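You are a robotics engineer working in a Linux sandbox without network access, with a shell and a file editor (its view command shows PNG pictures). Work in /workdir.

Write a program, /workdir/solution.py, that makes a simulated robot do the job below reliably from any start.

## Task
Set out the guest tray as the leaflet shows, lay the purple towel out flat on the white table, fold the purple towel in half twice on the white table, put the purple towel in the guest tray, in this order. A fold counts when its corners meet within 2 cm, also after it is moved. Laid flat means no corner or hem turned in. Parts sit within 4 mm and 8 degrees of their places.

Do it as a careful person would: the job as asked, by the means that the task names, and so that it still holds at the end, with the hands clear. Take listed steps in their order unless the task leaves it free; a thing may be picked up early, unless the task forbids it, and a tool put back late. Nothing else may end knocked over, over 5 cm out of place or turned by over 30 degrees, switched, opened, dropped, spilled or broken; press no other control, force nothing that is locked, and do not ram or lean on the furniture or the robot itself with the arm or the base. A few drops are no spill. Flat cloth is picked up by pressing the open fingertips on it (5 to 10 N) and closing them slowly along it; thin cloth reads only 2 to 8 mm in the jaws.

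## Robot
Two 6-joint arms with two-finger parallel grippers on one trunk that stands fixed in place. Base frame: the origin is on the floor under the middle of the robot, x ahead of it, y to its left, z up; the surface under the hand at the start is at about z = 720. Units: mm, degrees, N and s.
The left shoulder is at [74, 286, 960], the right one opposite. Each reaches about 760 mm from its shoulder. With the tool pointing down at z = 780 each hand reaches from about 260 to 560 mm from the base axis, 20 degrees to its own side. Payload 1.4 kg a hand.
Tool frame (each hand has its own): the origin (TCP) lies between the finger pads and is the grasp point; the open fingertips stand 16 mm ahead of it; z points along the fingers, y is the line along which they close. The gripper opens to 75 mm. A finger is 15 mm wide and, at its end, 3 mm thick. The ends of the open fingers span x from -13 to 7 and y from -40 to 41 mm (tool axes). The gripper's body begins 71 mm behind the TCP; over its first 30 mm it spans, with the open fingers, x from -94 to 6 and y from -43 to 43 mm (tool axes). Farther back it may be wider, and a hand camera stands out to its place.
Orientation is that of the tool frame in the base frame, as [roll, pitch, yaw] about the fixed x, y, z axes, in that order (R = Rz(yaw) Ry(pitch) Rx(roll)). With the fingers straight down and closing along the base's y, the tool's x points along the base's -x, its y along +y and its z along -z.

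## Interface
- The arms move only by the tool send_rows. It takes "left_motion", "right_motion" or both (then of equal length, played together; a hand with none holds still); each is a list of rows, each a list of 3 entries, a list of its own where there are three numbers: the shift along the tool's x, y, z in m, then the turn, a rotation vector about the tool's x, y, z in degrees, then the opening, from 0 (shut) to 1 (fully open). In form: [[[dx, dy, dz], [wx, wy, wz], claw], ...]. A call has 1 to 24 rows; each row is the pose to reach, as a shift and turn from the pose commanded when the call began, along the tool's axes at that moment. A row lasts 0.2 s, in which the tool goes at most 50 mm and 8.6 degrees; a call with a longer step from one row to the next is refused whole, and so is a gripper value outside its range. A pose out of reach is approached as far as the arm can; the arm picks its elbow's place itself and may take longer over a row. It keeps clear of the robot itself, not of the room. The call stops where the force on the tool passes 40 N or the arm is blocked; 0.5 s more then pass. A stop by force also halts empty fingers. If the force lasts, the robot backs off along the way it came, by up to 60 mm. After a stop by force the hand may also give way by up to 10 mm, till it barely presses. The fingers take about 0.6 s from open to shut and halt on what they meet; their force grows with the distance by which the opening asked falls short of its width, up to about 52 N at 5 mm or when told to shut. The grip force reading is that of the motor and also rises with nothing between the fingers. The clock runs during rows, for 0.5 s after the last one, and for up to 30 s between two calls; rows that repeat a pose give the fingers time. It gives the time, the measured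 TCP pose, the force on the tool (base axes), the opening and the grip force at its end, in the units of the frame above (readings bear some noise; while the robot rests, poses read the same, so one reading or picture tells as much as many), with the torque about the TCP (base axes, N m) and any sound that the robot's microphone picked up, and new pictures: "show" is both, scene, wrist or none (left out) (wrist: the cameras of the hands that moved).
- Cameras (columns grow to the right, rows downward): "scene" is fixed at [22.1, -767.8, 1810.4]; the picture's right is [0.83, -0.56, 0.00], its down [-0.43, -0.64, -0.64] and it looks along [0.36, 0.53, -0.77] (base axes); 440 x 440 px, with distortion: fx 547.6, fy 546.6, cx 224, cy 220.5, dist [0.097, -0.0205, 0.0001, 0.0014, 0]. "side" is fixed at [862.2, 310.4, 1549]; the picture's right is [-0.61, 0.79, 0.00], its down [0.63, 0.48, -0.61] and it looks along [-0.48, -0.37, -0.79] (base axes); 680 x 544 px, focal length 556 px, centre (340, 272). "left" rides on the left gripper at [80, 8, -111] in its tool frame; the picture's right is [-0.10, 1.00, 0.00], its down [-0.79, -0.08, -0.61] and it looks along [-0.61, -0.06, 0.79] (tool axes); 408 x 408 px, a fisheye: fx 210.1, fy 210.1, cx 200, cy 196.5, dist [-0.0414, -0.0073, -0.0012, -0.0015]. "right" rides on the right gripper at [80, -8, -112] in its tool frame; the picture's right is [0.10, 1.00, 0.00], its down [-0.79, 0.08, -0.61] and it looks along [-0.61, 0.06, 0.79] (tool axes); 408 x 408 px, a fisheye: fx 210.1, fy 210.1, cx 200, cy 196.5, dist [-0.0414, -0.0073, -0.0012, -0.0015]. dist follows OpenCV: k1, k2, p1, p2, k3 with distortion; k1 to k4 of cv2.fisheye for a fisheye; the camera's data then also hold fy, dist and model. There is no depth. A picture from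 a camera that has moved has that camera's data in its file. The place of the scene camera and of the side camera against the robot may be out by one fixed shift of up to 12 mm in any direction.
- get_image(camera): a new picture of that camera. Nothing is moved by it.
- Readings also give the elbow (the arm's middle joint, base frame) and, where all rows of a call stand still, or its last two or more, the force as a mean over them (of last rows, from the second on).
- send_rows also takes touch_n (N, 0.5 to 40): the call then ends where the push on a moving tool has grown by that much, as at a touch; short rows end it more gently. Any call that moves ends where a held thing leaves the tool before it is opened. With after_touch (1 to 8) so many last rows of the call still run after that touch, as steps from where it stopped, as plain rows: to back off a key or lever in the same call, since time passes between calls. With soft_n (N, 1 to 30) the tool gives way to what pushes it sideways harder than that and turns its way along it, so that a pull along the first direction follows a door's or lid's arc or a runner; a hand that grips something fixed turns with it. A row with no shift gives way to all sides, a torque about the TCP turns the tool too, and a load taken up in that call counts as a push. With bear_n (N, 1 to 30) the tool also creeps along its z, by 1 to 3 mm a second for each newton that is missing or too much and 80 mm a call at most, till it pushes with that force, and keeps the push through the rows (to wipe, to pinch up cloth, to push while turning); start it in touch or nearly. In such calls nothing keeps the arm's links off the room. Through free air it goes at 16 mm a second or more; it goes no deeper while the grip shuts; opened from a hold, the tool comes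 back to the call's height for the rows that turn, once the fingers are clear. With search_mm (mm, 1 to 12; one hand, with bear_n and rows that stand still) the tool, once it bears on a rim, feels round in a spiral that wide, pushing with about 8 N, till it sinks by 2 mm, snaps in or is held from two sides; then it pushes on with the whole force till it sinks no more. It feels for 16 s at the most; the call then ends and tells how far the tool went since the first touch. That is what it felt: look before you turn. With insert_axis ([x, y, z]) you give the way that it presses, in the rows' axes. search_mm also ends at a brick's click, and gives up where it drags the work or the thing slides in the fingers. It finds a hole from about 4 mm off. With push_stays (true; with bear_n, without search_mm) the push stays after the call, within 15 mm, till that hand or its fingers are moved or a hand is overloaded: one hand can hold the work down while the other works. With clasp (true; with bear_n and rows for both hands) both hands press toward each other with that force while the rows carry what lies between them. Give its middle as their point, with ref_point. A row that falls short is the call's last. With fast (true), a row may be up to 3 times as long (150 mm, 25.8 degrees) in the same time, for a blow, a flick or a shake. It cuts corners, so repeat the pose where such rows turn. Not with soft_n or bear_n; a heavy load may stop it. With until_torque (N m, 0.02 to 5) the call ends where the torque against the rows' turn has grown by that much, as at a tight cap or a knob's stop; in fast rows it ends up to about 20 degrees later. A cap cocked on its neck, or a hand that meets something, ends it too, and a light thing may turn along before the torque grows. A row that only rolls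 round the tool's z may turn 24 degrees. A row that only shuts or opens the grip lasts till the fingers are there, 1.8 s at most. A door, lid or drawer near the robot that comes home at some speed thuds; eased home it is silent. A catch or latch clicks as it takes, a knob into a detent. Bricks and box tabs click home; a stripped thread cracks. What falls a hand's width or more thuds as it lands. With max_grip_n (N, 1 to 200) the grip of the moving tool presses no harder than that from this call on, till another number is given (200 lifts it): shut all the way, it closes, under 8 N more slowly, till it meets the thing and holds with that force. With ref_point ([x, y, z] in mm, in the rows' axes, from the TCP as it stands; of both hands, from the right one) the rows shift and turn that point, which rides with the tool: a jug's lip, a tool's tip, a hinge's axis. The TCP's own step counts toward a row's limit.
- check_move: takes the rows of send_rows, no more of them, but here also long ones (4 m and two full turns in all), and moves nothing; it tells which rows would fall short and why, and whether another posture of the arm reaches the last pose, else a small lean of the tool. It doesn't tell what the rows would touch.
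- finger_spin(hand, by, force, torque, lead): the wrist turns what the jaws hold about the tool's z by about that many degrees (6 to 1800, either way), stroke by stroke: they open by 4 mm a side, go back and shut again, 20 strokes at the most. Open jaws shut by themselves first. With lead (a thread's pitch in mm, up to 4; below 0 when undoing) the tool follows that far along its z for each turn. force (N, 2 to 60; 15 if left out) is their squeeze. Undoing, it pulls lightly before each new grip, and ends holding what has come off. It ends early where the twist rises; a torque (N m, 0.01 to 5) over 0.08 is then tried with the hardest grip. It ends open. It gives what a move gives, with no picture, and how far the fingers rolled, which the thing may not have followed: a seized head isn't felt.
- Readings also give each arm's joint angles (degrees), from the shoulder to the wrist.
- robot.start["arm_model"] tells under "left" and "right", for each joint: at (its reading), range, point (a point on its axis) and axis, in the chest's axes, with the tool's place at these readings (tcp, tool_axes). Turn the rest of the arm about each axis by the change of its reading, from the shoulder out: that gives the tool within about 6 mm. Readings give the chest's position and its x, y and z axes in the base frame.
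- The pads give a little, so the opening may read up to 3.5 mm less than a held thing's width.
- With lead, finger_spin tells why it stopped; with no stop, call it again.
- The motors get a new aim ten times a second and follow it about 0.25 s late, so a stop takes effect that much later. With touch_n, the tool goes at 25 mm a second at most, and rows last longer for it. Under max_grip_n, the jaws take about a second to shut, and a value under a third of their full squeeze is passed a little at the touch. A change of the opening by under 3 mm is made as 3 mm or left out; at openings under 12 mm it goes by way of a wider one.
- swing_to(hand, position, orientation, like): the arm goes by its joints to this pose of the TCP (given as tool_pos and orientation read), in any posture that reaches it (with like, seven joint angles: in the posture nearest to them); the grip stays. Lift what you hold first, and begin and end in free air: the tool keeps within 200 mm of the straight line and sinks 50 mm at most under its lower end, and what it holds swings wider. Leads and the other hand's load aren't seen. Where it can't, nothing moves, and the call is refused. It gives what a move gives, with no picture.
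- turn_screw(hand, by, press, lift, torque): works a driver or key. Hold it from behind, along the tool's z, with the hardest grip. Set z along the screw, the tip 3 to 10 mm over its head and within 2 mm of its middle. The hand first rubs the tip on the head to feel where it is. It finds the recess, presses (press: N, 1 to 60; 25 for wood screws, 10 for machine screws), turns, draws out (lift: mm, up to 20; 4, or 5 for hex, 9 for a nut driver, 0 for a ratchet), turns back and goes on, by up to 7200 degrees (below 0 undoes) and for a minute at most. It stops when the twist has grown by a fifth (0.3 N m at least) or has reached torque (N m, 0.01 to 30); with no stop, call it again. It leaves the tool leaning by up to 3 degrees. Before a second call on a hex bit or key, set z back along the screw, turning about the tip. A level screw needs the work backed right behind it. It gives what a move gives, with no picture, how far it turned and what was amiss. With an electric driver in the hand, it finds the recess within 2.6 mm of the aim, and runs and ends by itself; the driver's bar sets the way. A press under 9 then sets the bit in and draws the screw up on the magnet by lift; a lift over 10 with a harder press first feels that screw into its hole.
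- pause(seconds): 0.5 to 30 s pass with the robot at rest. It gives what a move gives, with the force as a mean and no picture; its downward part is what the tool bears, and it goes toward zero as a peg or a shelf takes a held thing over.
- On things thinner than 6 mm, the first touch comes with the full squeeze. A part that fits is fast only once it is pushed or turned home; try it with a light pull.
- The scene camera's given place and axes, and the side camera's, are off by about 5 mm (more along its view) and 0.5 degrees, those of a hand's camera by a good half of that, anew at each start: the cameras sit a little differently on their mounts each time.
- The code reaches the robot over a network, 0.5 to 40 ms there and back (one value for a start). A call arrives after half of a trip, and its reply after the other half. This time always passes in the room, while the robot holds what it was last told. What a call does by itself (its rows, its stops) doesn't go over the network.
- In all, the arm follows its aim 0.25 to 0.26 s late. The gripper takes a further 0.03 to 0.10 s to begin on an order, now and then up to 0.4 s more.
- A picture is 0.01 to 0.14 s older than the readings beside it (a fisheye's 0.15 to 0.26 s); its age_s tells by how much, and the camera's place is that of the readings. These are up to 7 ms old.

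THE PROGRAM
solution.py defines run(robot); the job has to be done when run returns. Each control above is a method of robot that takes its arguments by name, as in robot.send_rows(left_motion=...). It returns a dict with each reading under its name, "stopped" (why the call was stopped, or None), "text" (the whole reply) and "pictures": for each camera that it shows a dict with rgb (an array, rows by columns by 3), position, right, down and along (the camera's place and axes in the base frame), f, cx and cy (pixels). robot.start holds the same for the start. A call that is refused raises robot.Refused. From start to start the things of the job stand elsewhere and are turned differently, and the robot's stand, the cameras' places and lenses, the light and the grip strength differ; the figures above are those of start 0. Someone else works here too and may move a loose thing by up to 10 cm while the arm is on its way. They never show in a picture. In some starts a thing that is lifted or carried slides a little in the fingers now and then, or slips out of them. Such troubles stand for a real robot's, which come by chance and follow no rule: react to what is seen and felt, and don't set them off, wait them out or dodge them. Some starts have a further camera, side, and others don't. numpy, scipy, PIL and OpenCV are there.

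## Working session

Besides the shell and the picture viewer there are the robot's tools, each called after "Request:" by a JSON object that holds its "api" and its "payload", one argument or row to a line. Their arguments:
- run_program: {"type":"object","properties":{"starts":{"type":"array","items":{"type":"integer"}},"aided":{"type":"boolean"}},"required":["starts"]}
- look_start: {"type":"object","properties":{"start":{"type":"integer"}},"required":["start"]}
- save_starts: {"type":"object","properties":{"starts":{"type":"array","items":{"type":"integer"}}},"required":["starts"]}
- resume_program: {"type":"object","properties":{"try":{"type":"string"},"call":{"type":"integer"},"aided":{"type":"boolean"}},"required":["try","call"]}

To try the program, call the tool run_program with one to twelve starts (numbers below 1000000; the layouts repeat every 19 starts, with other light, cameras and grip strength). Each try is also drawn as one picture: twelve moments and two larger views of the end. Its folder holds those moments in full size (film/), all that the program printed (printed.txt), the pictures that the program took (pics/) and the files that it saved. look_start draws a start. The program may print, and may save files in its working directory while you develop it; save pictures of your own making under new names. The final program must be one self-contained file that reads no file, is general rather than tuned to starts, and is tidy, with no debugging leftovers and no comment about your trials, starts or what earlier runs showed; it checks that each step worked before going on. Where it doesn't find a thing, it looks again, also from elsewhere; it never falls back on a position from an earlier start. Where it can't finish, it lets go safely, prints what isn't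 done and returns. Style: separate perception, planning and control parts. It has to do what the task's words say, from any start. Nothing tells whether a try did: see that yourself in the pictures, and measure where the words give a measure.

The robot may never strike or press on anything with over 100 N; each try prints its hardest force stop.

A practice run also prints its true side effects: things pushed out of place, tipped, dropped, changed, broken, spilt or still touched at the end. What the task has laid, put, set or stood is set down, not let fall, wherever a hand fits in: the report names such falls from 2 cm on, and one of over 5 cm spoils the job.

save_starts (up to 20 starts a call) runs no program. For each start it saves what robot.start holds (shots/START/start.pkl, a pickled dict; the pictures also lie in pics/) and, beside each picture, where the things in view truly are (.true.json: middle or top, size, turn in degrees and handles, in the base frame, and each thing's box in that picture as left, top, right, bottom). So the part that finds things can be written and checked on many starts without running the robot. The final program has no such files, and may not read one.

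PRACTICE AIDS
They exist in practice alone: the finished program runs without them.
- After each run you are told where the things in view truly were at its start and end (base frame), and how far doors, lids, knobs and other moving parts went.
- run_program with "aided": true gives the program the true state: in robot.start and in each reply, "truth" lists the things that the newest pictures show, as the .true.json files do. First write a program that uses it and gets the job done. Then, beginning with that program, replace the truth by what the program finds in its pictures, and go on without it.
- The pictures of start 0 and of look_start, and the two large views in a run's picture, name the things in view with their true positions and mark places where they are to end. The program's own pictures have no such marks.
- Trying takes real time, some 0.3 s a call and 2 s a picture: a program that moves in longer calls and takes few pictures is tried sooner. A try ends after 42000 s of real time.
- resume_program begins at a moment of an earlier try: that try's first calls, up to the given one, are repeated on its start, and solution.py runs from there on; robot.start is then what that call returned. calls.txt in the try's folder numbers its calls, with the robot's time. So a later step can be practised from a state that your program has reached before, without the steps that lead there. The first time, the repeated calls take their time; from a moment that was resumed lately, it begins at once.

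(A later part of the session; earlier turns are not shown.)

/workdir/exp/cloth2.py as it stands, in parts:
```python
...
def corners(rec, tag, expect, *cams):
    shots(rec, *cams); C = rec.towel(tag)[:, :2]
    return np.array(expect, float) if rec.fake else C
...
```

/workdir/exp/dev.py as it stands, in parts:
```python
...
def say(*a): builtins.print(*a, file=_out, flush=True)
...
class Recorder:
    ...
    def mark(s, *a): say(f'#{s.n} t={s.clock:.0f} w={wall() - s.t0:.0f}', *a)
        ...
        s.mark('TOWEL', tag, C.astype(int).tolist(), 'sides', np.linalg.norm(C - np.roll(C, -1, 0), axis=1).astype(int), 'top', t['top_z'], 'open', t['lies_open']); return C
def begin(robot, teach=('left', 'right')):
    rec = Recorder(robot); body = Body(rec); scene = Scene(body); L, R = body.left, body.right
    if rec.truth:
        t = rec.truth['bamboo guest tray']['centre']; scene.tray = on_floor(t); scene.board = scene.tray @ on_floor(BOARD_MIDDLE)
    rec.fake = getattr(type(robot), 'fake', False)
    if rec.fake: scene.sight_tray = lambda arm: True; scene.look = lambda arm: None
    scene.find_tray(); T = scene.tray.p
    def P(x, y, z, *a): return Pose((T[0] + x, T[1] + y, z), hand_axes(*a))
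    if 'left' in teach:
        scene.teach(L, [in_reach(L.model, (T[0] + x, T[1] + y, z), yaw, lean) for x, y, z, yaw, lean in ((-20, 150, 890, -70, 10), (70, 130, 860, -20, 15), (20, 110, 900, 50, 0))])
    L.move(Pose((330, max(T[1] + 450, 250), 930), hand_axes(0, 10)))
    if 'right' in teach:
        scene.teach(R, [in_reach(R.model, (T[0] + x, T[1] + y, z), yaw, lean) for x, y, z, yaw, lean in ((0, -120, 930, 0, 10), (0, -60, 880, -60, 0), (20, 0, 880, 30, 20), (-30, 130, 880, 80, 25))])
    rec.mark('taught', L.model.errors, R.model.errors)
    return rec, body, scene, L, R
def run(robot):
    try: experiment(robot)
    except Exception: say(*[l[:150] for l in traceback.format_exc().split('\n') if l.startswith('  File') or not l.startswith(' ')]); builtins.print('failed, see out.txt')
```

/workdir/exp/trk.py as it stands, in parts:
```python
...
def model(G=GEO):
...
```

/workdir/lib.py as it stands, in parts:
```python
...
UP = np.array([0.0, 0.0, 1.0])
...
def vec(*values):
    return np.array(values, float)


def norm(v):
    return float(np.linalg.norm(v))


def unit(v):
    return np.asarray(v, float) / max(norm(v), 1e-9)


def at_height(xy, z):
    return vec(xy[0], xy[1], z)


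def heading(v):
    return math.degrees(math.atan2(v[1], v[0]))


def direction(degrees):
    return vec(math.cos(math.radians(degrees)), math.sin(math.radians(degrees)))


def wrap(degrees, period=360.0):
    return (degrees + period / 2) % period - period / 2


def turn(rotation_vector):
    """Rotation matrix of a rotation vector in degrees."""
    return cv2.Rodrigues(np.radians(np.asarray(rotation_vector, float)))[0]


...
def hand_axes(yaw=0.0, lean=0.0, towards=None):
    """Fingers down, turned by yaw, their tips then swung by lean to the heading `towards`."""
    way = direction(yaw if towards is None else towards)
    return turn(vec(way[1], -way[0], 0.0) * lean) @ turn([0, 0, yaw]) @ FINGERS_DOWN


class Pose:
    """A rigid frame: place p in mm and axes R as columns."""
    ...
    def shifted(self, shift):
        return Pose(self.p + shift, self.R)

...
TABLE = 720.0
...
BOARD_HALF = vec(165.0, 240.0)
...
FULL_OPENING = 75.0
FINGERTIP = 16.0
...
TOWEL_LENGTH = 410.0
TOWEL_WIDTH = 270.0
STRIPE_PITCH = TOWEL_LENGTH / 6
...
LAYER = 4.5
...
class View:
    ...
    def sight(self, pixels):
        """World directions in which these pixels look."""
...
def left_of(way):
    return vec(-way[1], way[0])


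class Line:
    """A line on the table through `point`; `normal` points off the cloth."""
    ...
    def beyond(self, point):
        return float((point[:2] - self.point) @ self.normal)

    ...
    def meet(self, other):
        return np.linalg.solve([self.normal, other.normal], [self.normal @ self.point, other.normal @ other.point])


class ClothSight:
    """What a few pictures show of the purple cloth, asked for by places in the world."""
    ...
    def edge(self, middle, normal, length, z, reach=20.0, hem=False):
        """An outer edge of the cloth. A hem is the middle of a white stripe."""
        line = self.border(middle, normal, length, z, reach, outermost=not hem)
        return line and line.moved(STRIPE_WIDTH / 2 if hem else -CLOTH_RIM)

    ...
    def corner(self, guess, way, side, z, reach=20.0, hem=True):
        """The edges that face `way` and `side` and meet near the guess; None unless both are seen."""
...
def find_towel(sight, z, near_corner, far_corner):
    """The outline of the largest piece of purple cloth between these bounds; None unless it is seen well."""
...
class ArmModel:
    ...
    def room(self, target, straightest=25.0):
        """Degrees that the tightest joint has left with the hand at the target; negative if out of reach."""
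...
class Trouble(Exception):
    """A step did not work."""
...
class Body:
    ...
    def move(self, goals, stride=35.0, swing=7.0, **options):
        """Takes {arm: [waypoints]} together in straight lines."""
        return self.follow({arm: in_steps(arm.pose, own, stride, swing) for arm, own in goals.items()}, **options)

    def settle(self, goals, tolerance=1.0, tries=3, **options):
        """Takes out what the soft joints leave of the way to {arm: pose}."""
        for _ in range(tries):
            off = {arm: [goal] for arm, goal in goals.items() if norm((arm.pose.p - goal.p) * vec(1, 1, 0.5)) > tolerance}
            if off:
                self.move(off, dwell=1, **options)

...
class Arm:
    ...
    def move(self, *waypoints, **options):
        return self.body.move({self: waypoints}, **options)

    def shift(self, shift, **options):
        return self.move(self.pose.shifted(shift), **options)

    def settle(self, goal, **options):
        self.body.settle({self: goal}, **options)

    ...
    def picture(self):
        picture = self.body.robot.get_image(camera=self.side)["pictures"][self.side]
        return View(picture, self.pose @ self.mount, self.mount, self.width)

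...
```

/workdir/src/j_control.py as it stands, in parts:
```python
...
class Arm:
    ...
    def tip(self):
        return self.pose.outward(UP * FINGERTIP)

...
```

```bash
cd /workdir && cat > src/h_plan.py <<'E'


# =============================================================================
# Planning: hand poses
# =============================================================================


def least_lean(model, pose_at, straightest=25.0, most=50.0):
    """The pose_at(lean) with the least lean that the arm reaches with room to spare, or else the roomiest."""
    rooms = []
    for lean in np.arange(0.0, most + 1, 5.0):
        rooms.append(model.room(pose_at(lean), straightest))
        if rooms[-1] > 5:
            low, high = max(lean - 5, 0), lean
            while high - low > 1:
                middle = (low + high) / 2
                low, high = (low, middle) if model.room(pose_at(middle), straightest) > 5 else (middle, high)
            return pose_at(high)
    return pose_at(5.0 * np.argmax(rooms))


def leaning_out(model, point, axes, lean):
    """These axes with the fingers swung away from the arm's shoulder."""
    outward = direction(heading(point - model.base))
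    return turn(vec(outward[1], -outward[0], 0) * lean) @ axes


def in_reach(model, point, yaw, lean=0.0):
    """The hand at this point, leaning outward as far as the arm needs."""
    point = np.array(point, float)
    return least_lean(model, lambda more: Pose(point, leaning_out(model, point, hand_axes(yaw, lean), more)))


def on_tips(point, axes):
    return Pose(point - axes[:, 2] * FINGERTIP + UP * 6 * abs(axes[2, 0]), axes)


def tips_at(model, point, yaw, lean=0.0):
    """The hand with its fingertips at this point, leaning outward as far as the arm needs."""
    return least_lean(model, lambda more: on_tips(point, leaning_out(model, point, hand_axes(yaw, lean), more)))


def tips_level_at(model, point, yaw, lean=0.0, straightest=40.0):
    """The hand with both fingertips at this point's height: it leans only about the line of closing."""
    sense = 1 if abs(wrap(heading(point - model.base) - yaw)) < 90 else -1
    return least_lean(model, lambda more: on_tips(point, hand_axes(yaw, lean + sense * more)), straightest, 40.0)
E
cat > src/i_towel_plan.py <<'E'


# =============================================================================
# Planning: the towel
# =============================================================================

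AHEAD, LEFT = vec(1.0, 0.0), vec(0.0, 1.0)


class Workplace:
    """Where the towel is worked on: left of the board, clear of the robot, in reach of both hands."""

    def __init__(self, board):
        self.board_side = board.p[1] + BOARD_HALF[1]
        self.right = float(np.clip(55.0, self.board_side + 45, self.board_side + 140))
        self.middle = self.right + TOWEL_WIDTH / 2
        self.near = max(240.0, board.p[0] - BOARD_HALF[0] - 10)
        self.far = 695.0
        self.first_fold = 292.0
        self.bounds = vec(130.0, self.board_side - 120), vec(800.0, self.board_side + 520)


class Pull:
    """Fingertips pressed on the cloth at `start` draw it to `end`, while the hand turns from `yaw` to `end_yaw`."""

    def __init__(self, start, end, yaw, end_yaw):
        self.start, self.end, self.yaw, self.end_yaw = start, end, yaw, end_yaw


def next_pull(towel, place):
    """The pull that takes the towel further toward lying flat in its place; None once it does."""
    far, near = (towel.far_right + towel.far_left) / 2, (towel.near_right + towel.near_left) / 2
    far_way = -left_of(unit(towel.far_left - towel.far_right))
    near_way = -left_of(unit(towel.near_left - towel.near_right))
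    slack = TOWEL_LENGTH - towel.lengths
    misplaced = (min(towel.near_right[0], towel.near_left[0]) < 218 or towel.near_right[0] > place.near + 70
                 or abs(heading(near_way)) > 14 or not -30 < near[1] - place.middle < 45)
    if slack.max() < 9 and not misplaced:
        return None
    room_ahead = place.far - far[0]
    if slack.min() > 40 or misplaced:
        if room_ahead > 30:
            return Pull(far - far_way * 22, vec(place.far - 22, place.middle + 10), heading(far_way), 0.0)
        return Pull(near + near_way * 22, vec(place.near + 22, place.middle), heading(near_way), 0.0)
    side = towel.left * (80 if slack[1] > slack[0] else -80)
    if near[0] - place.near > room_ahead:
        start, way = near + near_way * 22 + side, -towel.ahead
    else:
        start, way = far - far_way * 22 + side, towel.ahead
    return Pull(start, start + way * (slack.max() + 15), heading(towel.ahead), heading(towel.ahead))


class End:
    """One end of the edge that a fold takes over, with the corner that it has to meet."""

    def __init__(self, arm, corner, goal, side, inset, lean, hem):
        self.arm, self.corner, self.goal, self.side = arm, corner, goal, side
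        self.inset, self.lean, self.hem = inset, lean, hem


class Fold:
    """An edge is pinched near both its ends, lifted, and laid over onto the edge across from it.

    One finger stands on the table and one on the cloth, `bite` from the edge. The tuck between them
    unrolls the way the edge is carried.
    """

    def __init__(self, ends, way, length, layers, bite, skew, line):
        self.ends, self.way, self.length, self.layers = ends, way, length, layers
        self.bite, self.skew, self.line = bite, skew, line
        self.opening = bite + 18.0
        self.top = TABLE + layers * LAYER
        self.free = length / 2 - bite

    def yaw(self, way=None):
        return heading(self.way if way is None else way) + self.skew

    def pinch_pose(self, end):
        inner = end.corner + self.way * self.bite - end.side * end.inset
        closing = direction(self.yaw() + 90)
        middle = inner - closing * np.sign(closing @ self.way) * self.opening / 2
        return tips_level_at(end.arm.model, at_height(middle, TABLE + self.layers), self.yaw(), end.lean)

    def raised(self):
        """Poses that lift the edge and draw the rest of the cloth till its middle is near the fold's line."""
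        way, poses = self.line.normal, {}
        middle = np.mean([end.arm.tip[:2] for end in self.ends], axis=0)
        span = norm(self.ends[0].arm.tip[:2] - self.ends[1].arm.tip[:2])
        for end in self.ends:
            side = left_of(way) * np.sign(left_of(way) @ end.side)
            place = self.line.point - way * 38 + side * span / 2
            poses[end.arm] = [end.arm.pose.shifted(UP * 30),
                              tips_at(end.arm.model, at_height(place, TABLE + 1.42 * self.free - 19), self.yaw(way), end.lean)]
        return poses

    def square_to_goals(self):
        across = unit(self.ends[0].goal - self.ends[1].goal)
        self.way = left_of(across) * np.sign(left_of(across) @ self.way)
        self.ends[0].side, self.ends[1].side = across, -across

    def pose(self, end, short, height):
        place = end.goal - self.way * short - end.side * end.inset
        return tips_at(end.arm.model, at_height(place, self.top + height), self.yaw(), end.lean)

    def arc(self, end, lowest):
        """Keeps the lifted cloth just slack enough that the fold doesn't roll beyond the middle."""
        heights = np.linspace(self.free, lowest, 4)
        return [self.pose(end, height + self.bite + spare, height) for height, spare in zip(heights, (22, 4, -8, -17))]


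def first_fold(towel, place, left, right):
    ends = [End(right, towel.near_right, towel.far_right, -towel.left, 20.0, 0.0, False),
            End(left, towel.near_left, towel.far_left, towel.left, 20.0, 0.0, False)]
    return Fold(ends, towel.ahead, TOWEL_LENGTH, 1, 40.0, 90.0, Line(vec(place.first_fold, place.middle), AHEAD))


def second_fold(towel, place, left, right):
    ends = [End(right, towel.near_right, towel.near_left, -towel.ahead, 24.0, 14.0, False),
            End(left, towel.far_right, towel.far_left, towel.ahead, 26.0, 0.0, True)]
    line = Line(vec(place.first_fold + TOWEL_LENGTH / 4 - 2, place.right - 5), LEFT)
    return Fold(ends, towel.left, TOWEL_WIDTH, 2, 44.0, -72.0, line)
E
cat > src/m_towel.py <<'E'


# =============================================================================
# The job: the towel
# =============================================================================

PINCH_PRESS = 8.0
PULL_PRESS = 5.0
LEAST_CLOTH = 1.5


class TowelWork:
    def __init__(self, body, scene):
        self.body, self.scene = body, scene
        self.left, self.right = body.left, body.right
        self.place = Workplace(scene.board)

    def park_right(self):
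        arm = self.right
        arm.move(in_reach(arm.model, at_height(arm.pose.p, max(arm.pose.p[2], 870)), arm.pose.yaw - 180),
                 in_reach(arm.model, (330, self.place.board_side - 190, 920), 50.0))

    def survey(self, layers, xs):
        """The towel's outline, seen by the left hand from above these x; once more from higher up if need be."""
        arm, views = self.left, []
        for z, sideways in ((930, 0), (990, 50), (990, -50)):
            for x in sorted(xs, key=lambda x: abs(x - arm.pose.p[0])):
                y = self.place.middle + (30 if layers < 4 else -60) + sideways
                arm.move(in_reach(arm.model, (x, y, z), 0.0), opening=0, dwell=2)
                views.append(arm.picture())
            towel = find_towel(ClothSight(*views), TABLE + layers * LAYER, *self.place.bounds)
            if towel is not None:
                trace("survey", towel.corners.astype(int).tolist(), towel.lengths, towel.widths, truth=True)  #dev
                self.sight = ClothSight(*views)
                return towel
        raise Trouble("the towel isn't found")

    def lay_flat(self):
        for _ in range(8):
            towel = self.survey(1, (340, 520))
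            pull = next_pull(towel, self.place)
            if pull is None:
                return towel
            self.draw(pull)
        raise Trouble("the towel doesn't lie flat")

    def draw(self, pull):
        arm = self.left
        count = math.ceil(norm(pull.end - pull.start) / 45)

        def pose(share, z):
            point = at_height(pull.start + (pull.end - pull.start) * share, z)
            clear_of_body = min(0.0, (point[0] - 295) * 0.3)
            return tips_level_at(arm.model, point, pull.yaw + (pull.end_yaw - pull.yaw) * share, clear_of_body, 22.0)

        touch = pose(0, TABLE + 2)
        arm.move(touch.shifted(UP * 70), touch.shifted(UP * 12), opening=FULL_OPENING)
        self.press({arm: touch}, PULL_PRESS)
        z = TABLE + 2 + arm.pose.p[2] - touch.p[2]
        arm.move(*[pose((k + 1) / count, z) for k in range(count)], stride=20, swing=4)
        trace("drawn", pull.start, pull.end, arm.tip, arm.force, "z", round(z))  #dev
        arm.shift(UP * 6, rows=2, press=0)
        arm.shift(UP * 50)

    def press(self, poses, force):
        """Sets the fingertips down at these poses and presses with about this force."""
        self.body.move({arm: [pose] for arm, pose in poses.items()}, rows=3, dwell=1, press=force)
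        trace("pressed", *[(arm.tip, arm.force) for arm in poses])  #dev
        for _ in range(2):
            for arm in poses:
                arm.aim.press = max(arm.force[2], 0.0)
            if all(abs(arm.force[2] - force) < 2.5 for arm in poses):
                return
            self.body.move({arm: [at_level(pose, min(pose.p[2], arm.pose.p[2]) if arm.force[2] < 2 else arm.pose.p[2])]
                            for arm, pose in poses.items()}, rows=2, press=force)

    def pinch(self, poses, way, opening):
        """Presses the open fingertips down and shuts them slowly, the hands giving way along `way`."""
        arms = list(poses)
        self.press(poses, PINCH_PRESS)
        goals = {arm: [arm.pose.shifted(at_height(way * opening / 4, 0))] for arm in arms}
        for _ in range(3):
            rows = max(2, round(max(arm.aim.opening for arm in arms) / 8))
            if not self.body.move(goals, rows=rows, dwell=1, opening=0, press=PINCH_PRESS):
                break
            for arm in arms:
                arm.aim.opening = arm.width
        trace("pinched", *[(arm.tip, arm.force, arm.width) for arm in arms])  #dev
        self.body.move({arm: [arm.pose.shifted(UP * 3)] for arm in arms}, rows=2, opening=0, press=0)

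    def take_edge(self, fold):
        arms = [end.arm for end in fold.ends]
        for end in reversed(fold.ends):
            pose = fold.pinch_pose(end)
            end.arm.move(pose.shifted(UP * 90), pose.shifted(UP * 30), opening=fold.opening, dwell=2)
        for end in fold.ends:
            lines = ClothSight(end.arm.picture()).corner(end.corner, -fold.way, end.side, fold.top, 22.0,
                                                         (fold.layers == 1, end.hem))
            trace("corner", end.corner, lines and lines[0].meet(lines[1]), truth=True)  #dev
            if lines is not None:
                end.corner = lines[0].meet(lines[1])
        poses = {end.arm: fold.pinch_pose(end) for end in fold.ends}
        self.body.move({arm: [pose.shifted(UP * 10)] for arm, pose in poses.items()}, rows=2)
        self.body.settle({arm: pose.shifted(UP * 10) for arm, pose in poses.items()}, tolerance=2.0, tries=1)
        self.pinch(poses, fold.way, fold.opening)
        if min(arm.width for arm in arms) < LEAST_CLOTH:
            raise Trouble("the towel's edge isn't in the fingers")

    def find_goals(self, fold, reach):
        sights = {}
        for end in fold.ends:
            sights[end] = ClothSight(end.arm.picture())
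            lines = sights[end].corner(end.goal, fold.way, end.side, fold.top, reach, (fold.layers == 1, end.hem))
            trace("goal", end.goal, lines and lines[0].meet(lines[1]), truth=end is fold.ends[1])  #dev
            if lines is not None:
                end.goal = lines[0].meet(lines[1])
        fold.square_to_goals()
        return sights

    def shortfall(self, fold, end, sight):
        """By how much the laid-over edge will stay short of its goal, from how much cloth the fold has taken."""
        inside = end.goal - end.side * 45
        loop = sight.edge(inside - fold.way * fold.length / 2, -fold.way, 60.0, fold.top + 3, 30.0)
        by_loop = loop and 2 * (-loop.beyond(inside) - fold.length / 2 + 4)
        stripe = fold.layers == 1 and sight.stripe(inside - fold.way * (2 * STRIPE_PITCH + 10), fold.way, 60.0, fold.top + 6) or None
        by_stripe = stripe and stripe.beyond(inside) - 2 * STRIPE_PITCH
        trace("short", end.arm.side, "loop", by_loop and round(by_loop, 1), "stripe", by_stripe and round(by_stripe, 1), "tip", round((end.goal - end.arm.tip[:2]) @ fold.way), round((end.goal - end.arm.tip[:2]) @ end.side), round(end.arm.tip[2]), "w", end.arm.width)  #dev
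        return by_stripe

    def fold(self, fold):
        self.take_edge(fold)
        self.body.move(fold.raised(), stride=24, swing=6, dwell=2)
        fold.way = fold.line.normal
        for end in fold.ends:
            end.side = left_of(fold.way) * np.sign(left_of(fold.way) @ end.side)
            end.goal = end.arm.tip[:2] + fold.way * (fold.length / 2 + 38) + end.side * end.inset
        self.find_goals(fold, 45.0)
        lowest = 58.0 if fold.layers == 1 else 48.0
        self.body.move({end.arm: fold.arc(end, lowest) for end in fold.ends}, stride=22, swing=6, dwell=2)
        short = {end: lowest + fold.bite - 17 for end in fold.ends}
        for _ in range(3):
            sights = self.find_goals(fold, 12.0)
            missing = {end: self.shortfall(fold, end, sights[end]) or 0.0 for end in fold.ends}
            if max(missing.values()) < 4:
                break
            for end in fold.ends:
                short[end] = (end.goal - end.arm.tip[:2]) @ fold.way - np.clip(missing[end], 0, 20)
            self.body.move({end.arm: [fold.pose(end, short[end], lowest)] for end in fold.ends}, rows=2, dwell=1)
        self.body.move({end.arm: [fold.pose(end, short[end] - TUNE["on", fold.layers], TUNE["low", fold.layers])] for end in fold.ends}, rows=3, dwell=2)
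        sights = self.find_goals(fold, 12.0)  #dev
        [self.shortfall(fold, end, sights[end]) for end in fold.ends]  #dev
        self.unroll([end.arm for end in fold.ends], fold.way)

    def unroll(self, arms, way):
        """Opens the fingers with the trailing one at rest, then lets that one sweep the tuck open."""
        self.body.move({arm: [arm.pose.shifted(at_height(way * TUNE["sweep"][0], 4))] for arm in arms}, rows=4, dwell=1, opening=44)
        self.body.move({arm: [arm.pose.shifted(at_height(way * TUNE["sweep"][1], 22)), arm.pose.shifted(at_height(way * TUNE["sweep"][1], 110))]
                        for arm in arms}, stride=20)

    def fold_once(self, towel):
        self.fold(first_fold(towel, self.place, self.left, self.right))
        self.park_right()
        return self.survey(2, (410,))

    def fold_again(self, towel):
        self.fold(second_fold(towel, self.place, self.left, self.right))
        self.park_right()
        return self.survey(4, (410,))


def at_level(pose, z):
    return Pose(at_height(pose.p, z), pose.R)
E
cat > build.py <<'E'
import glob,sys
def source(final=False):
    text=''.join(open(f).read() for f in sorted(glob.glob('/workdir/src/*.py')))
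    return ''.join(l for l in text.splitlines(True) if not(final and l.rstrip().endswith('#dev')))
if __name__=='__main__':
    open('/workdir/lib.py','w').write(source()+'\ndef trace(*a,**k): pass\n')
    if len(sys.argv)>1: open('/workdir/solution.py','w').write(source(True) if sys.argv[1]=='final' else source()+'\n\n'+open('/workdir/exp/dev.py').read()+'\n\n'+open(sys.argv[1]).read())
E
python - <<'E'
s=open('/workdir/exp/dev.py').read()
s=s.replace("def begin(robot,","""REC = []
def fmt(a):
    if isinstance(a, (tuple, list)) and any(isinstance(b, np.ndarray) for b in a): return ' '.join(fmt(b) for b in a) + ' |'
    return str(np.round(a).astype(int).tolist()).replace(' ', '') if isinstance(a, np.ndarray) else str(a).replace(', ', ',')
def trace(*a, truth=False):
    t = REC[0].truth.get('purple towel') if truth else None
    REC[0].mark(*[fmt(b) for b in a], *(['TRUE', fmt(np.array(t['own_corners'])), t['lies_open']] if t else []))
def begin(robot,""").replace("rec = Recorder(robot); body","rec = Recorder(robot); REC[:] = [rec]; body")
s=s.replace("rec.mark('taught', L.model.errors, R.model.errors)","rec.mark('taught')")
s=s.replace("say(*[l[:150] for l in traceback.format_exc().split('\\n') if l.startswith('  File') or not l.startswith(' ')])","say('CRASH', *[l.split(', ', 1)[-1][:150] for l in traceback.format_exc().split('\\n')[1:] if l.startswith('  File') or not l.startswith(' ')][-6:])")
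open('/workdir/exp/dev.py','w').write(s)
E
grep -n CRASH exp/dev.py | cut -c1-80
```

```text
55:    except Exception: say('CRASH', *[l.split(', ', 1)[-1][:150] for l in trac
```

```bash
cd /workdir && ls && wc -l src/*.py && cat src/j_control.py src/h_plan.py
```

```text
build.py
dbg.py
dry.py
exp
lastrun.py
lib.py
pics
pics.py
runs
shots
solution.py
src
start0
t1.py
t10.py
t11.py
t12.py
t13.py
t14.py
t15.py
t16.py
t17.py
t18.py
t2.py
t20.py
t21.py
t3.py
t4.py
t5.py
t6.py
t7.py
t8.py
t9.py
tmp
tools_mont.py
   93 src/a_geometry.py
   36 src/b_shapes.py
  177 src/c_camera.py
  100 src/d_tray.py
  140 src/f_towel.py
  108 src/g_kinematics.py
   46 src/h_plan.py
  121 src/i_towel_plan.py
  175 src/j_control.py
   72 src/k_scene.py
  172 src/m_towel.py
 1240 total


# =============================================================================
# Control: moving the true hands through the world
# =============================================================================

MOST_ROWS = 24
STRAIGHTEST_ELBOW = 20.0


class Trouble(Exception):
    """A step did not work."""


def in_steps(starts, waypoints, stride, swing):
    """Poses for one row each, taking several hands together in straight lines through their waypoints."""
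    rows = []
    for goals in waypoints:
        steps = [start.step_to(goal) for start, goal in zip(starts, goals)]
        count = max(1, *[math.ceil(max(norm(step[:3]) / stride, norm(step[3:]) / swing)) for step in steps])
        rows += [[start.blend(goal, (k + 1) / count) for start, goal in zip(starts, goals)] for k in range(count)]
        starts = goals
    return rows


class Aim:
    """What an arm is told: the pose as its motors read it, the opening, and how hard the fingertips press down."""

    def __init__(self, pose, opening, press, slack):
        self.pose, self.opening, self.press, self.slack = pose, opening, press, slack


class Body:
    """The robot's controls, with its latest readings."""

    def __init__(self, robot):
        self.robot = robot
        self.left, self.right = Arm(self, "left"), Arm(self, "right")
        self.take(robot.start)

    def take(self, readings):
        self.readings = readings
        for arm in (self.left, self.right):
            arm.joints = arm.model.joints_of(readings, arm.side)
            arm.width = float(readings[arm.side + "_gripper_width"])
            arm.force = np.array(readings[arm.side + "_force"], float)

    def send(self, aims, **options):
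        """Sends {arm: [aim for each row]}; gives why the call ended early, or None."""
        motions = {}
        for arm, own in aims.items():
            steps = [arm.aim.pose.inverse() @ aim.pose for aim in own]
            motions[arm.side + "_motion"] = [[(step.p / 1000).tolist(), turn_vector(step.R).tolist(),
                                              float(np.clip(aim.opening / FULL_OPENING, 0, 1))]
                                             for step, aim in zip(steps, own)]
        self.take(self.robot.send_rows(**motions, **options))
        ended = self.readings["stopped"] or next((key for key in self.readings if "out of reach" in key), None)
        for arm, own in aims.items():
            arm.aim = own[-1]
            if ended:
                arm.aim = Aim(read_pose(self.readings, arm.side), own[-1].opening, 0.0, np.zeros(6))
        return ended

    def move(self, goals, stride=35.0, swing=7.0, rows=1, dwell=0, opening=None, press=None, **options):
        """Takes {arm: [waypoints]} together in straight lines, in at least so many rows, while the opening and
        the press change evenly to the given ones. Gives why that ended early, or None."""
        arms = list(goals)
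        count = max(len(own) for own in goals.values())
        waypoints = [[own[min(k, len(own) - 1)] for own in goals.values()] for k in range(count)]
        starts = [arm.pose for arm in arms]
        path = in_steps(starts, waypoints, stride, swing)
        if len(path) < rows:
            path = [[start.blend(goal, (k + 1) / rows) for start, goal in zip(starts, waypoints[-1])] for k in range(rows)]
        ramp = np.r_[np.arange(1, len(path) + 1) / len(path), np.ones(dwell)]
        path += [path[-1]] * dwell
        wishes = {}
        for k, arm in enumerate(arms):
            openings = arm.aim.opening + (0 if opening is None else opening - arm.aim.opening) * ramp
            presses = arm.aim.press + (0 if press is None else press - arm.aim.press) * ramp
            wishes[arm] = list(zip([poses[k] for poses in path], openings, presses))
        done, ended = 0, None
        while done < len(path) and not ended:
            aims = {arm: [arm.aim] for arm in arms}
            for together in zip(*[arm.aims_for(wishes[arm][done:done + MOST_ROWS]) for arm in arms]):
                parts = in_steps([own[-1].pose for own in aims.values()], [[aim.pose for aim in together]], 48.0, 8.4)
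                if len(aims[arms[0]]) + len(parts) > MOST_ROWS + 1:
                    break
                for k, (own, aim) in enumerate(zip(aims.values(), together)):
                    own += [Aim(poses[k], aim.opening, aim.press, aim.slack) for poses in parts]
                done += 1
            ended = self.send({arm: own[1:] for arm, own in aims.items()}, **options)
        return ended

    def settle(self, goals, tolerance=1.0, tries=3, **options):
        """Takes out what the soft joints leave of the way to {arm: pose}."""
        for _ in range(tries):
            off = {arm: [goal] for arm, goal in goals.items() if norm((arm.pose.p - goal.p) * vec(1, 1, 0.5)) > tolerance}
            if off:
                self.move(off, dwell=1, **options)

    def jaws(self, arms, opening, **options):
        """Takes the fingers there with the hands at rest."""
        return self.send({arm: [Aim(arm.aim.pose, opening, arm.aim.press, arm.aim.slack)] for arm in arms}, **options)

    def pause(self, seconds):
        self.take(self.robot.pause(seconds=seconds))


class Arm:
    """One arm, spoken to in poses of its true hand in the world."""

    def __init__(self, body, side):
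        start = body.robot.start
        self.body, self.side = body, side
        self.model = ArmModel(start, side)
        self.given_mount = read_pose(start, side).inverse() @ camera_pose(start["pictures"][side])
        self.mount = self.given_mount
        self.mount_errors = []
        self.joints = self.width = self.force = None
        self.aim = Aim(read_pose(start, side), FULL_OPENING, 0.0, np.zeros(6))

    @property
    def pose(self):
        return self.model.true_chain(self.joints)[0]

    @property
    def tip(self):
        return self.pose.outward(UP * FINGERTIP)

    def aims_for(self, wishes):
        """Aims that take the true hand from where it is through these (pose, opening, press).

        Each joint keeps the lead that its aim has over it now. The lead is changed by what friction
        takes where the joint turns back, and by what the joint gives under the press.
        """
        model, joints, slack = self.model, self.joints, self.aim.slack
        told = model.solve(self.aim.pose, joints, model.chain)
        lead = np.zeros(6) if told is None else told - joints - model.lead(joints, slack, self.aim.press)
        aims = []
        for pose, opening, press in wishes:
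            before, joints = joints, self._joints_for(pose, joints)
            slack = np.clip(slack + (joints - before) / 0.15, -1, 1)
            aims.append(Aim(model.chain(joints + lead + model.lead(joints, slack, press))[0], opening, press, slack))
        return aims

    def _joints_for(self, pose, near):
        """Where the arm is too short for the pose, the hand leans outward till it gets there."""
        outward = direction(heading(pose.p - self.model.base))
        for lean in range(0, 50, 2):
            joints = self.model.solve(Pose(pose.p, turn(vec(outward[1], -outward[0], 0) * lean) @ pose.R), near)
            if joints is not None and joints[2] > STRAIGHTEST_ELBOW and joints[3] < self.model.limits[3, 1] - 3.0:
                return joints
        raise Trouble(f"the {self.side} hand can't reach {np.round(pose.p)}")

    def move(self, *waypoints, **options):
        return self.body.move({self: waypoints}, **options)

    def shift(self, shift, **options):
        return self.move(self.pose.shifted(shift), **options)

    def settle(self, goal, **options):
        self.body.settle({self: goal}, **options)

    def jaws(self, opening, **options):
        return self.body.jaws([self], opening, **options)

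    def picture(self):
        picture = self.body.robot.get_image(camera=self.side)["pictures"][self.side]
        return View(picture, self.pose @ self.mount, self.mount, self.width)

    def learn_mount(self, view):
        errors = measure_mount(view, self.given_mount)
        if errors is not None:
            self.mount_errors.append(errors)
            self.mount = view.mount = self.given_mount.nudged(np.median(self.mount_errors, axis=0))


# =============================================================================
# Planning: hand poses
# =============================================================================


def least_lean(model, pose_at, straightest=25.0, most=50.0):
    """The pose_at(lean) with the least lean that the arm reaches with room to spare, or else the roomiest."""
    rooms = []
    for lean in np.arange(0.0, most + 1, 5.0):
        rooms.append(model.room(pose_at(lean), straightest))
        if rooms[-1] > 5:
            low, high = max(lean - 5, 0), lean
            while high - low > 1:
                middle = (low + high) / 2
                low, high = (low, middle) if model.room(pose_at(middle), straightest) > 5 else (middle, high)
            return pose_at(high)
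    return pose_at(5.0 * np.argmax(rooms))


def leaning_out(model, point, axes, lean):
    """These axes with the fingers swung away from the arm's shoulder."""
    outward = direction(heading(point - model.base))
    return turn(vec(outward[1], -outward[0], 0) * lean) @ axes


def in_reach(model, point, yaw, lean=0.0):
    """The hand at this point, leaning outward as far as the arm needs."""
    point = np.array(point, float)
    return least_lean(model, lambda more: Pose(point, leaning_out(model, point, hand_axes(yaw, lean), more)))


def on_tips(point, axes):
    return Pose(point - axes[:, 2] * FINGERTIP + UP * 6 * abs(axes[2, 0]), axes)


def tips_at(model, point, yaw, lean=0.0):
    """The hand with its fingertips at this point, leaning outward as far as the arm needs."""
    return least_lean(model, lambda more: on_tips(point, leaning_out(model, point, hand_axes(yaw, lean), more)))


def tips_level_at(model, point, yaw, lean=0.0, straightest=40.0):
    """The hand with both fingertips at this point's height: it leans only about the line of closing."""
    sense = 1 if abs(wrap(heading(point - model.base) - yaw)) < 90 else -1
    return least_lean(model, lambda more: on_tips(point, hand_axes(yaw, lean + sense * more)), straightest, 40.0)
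```

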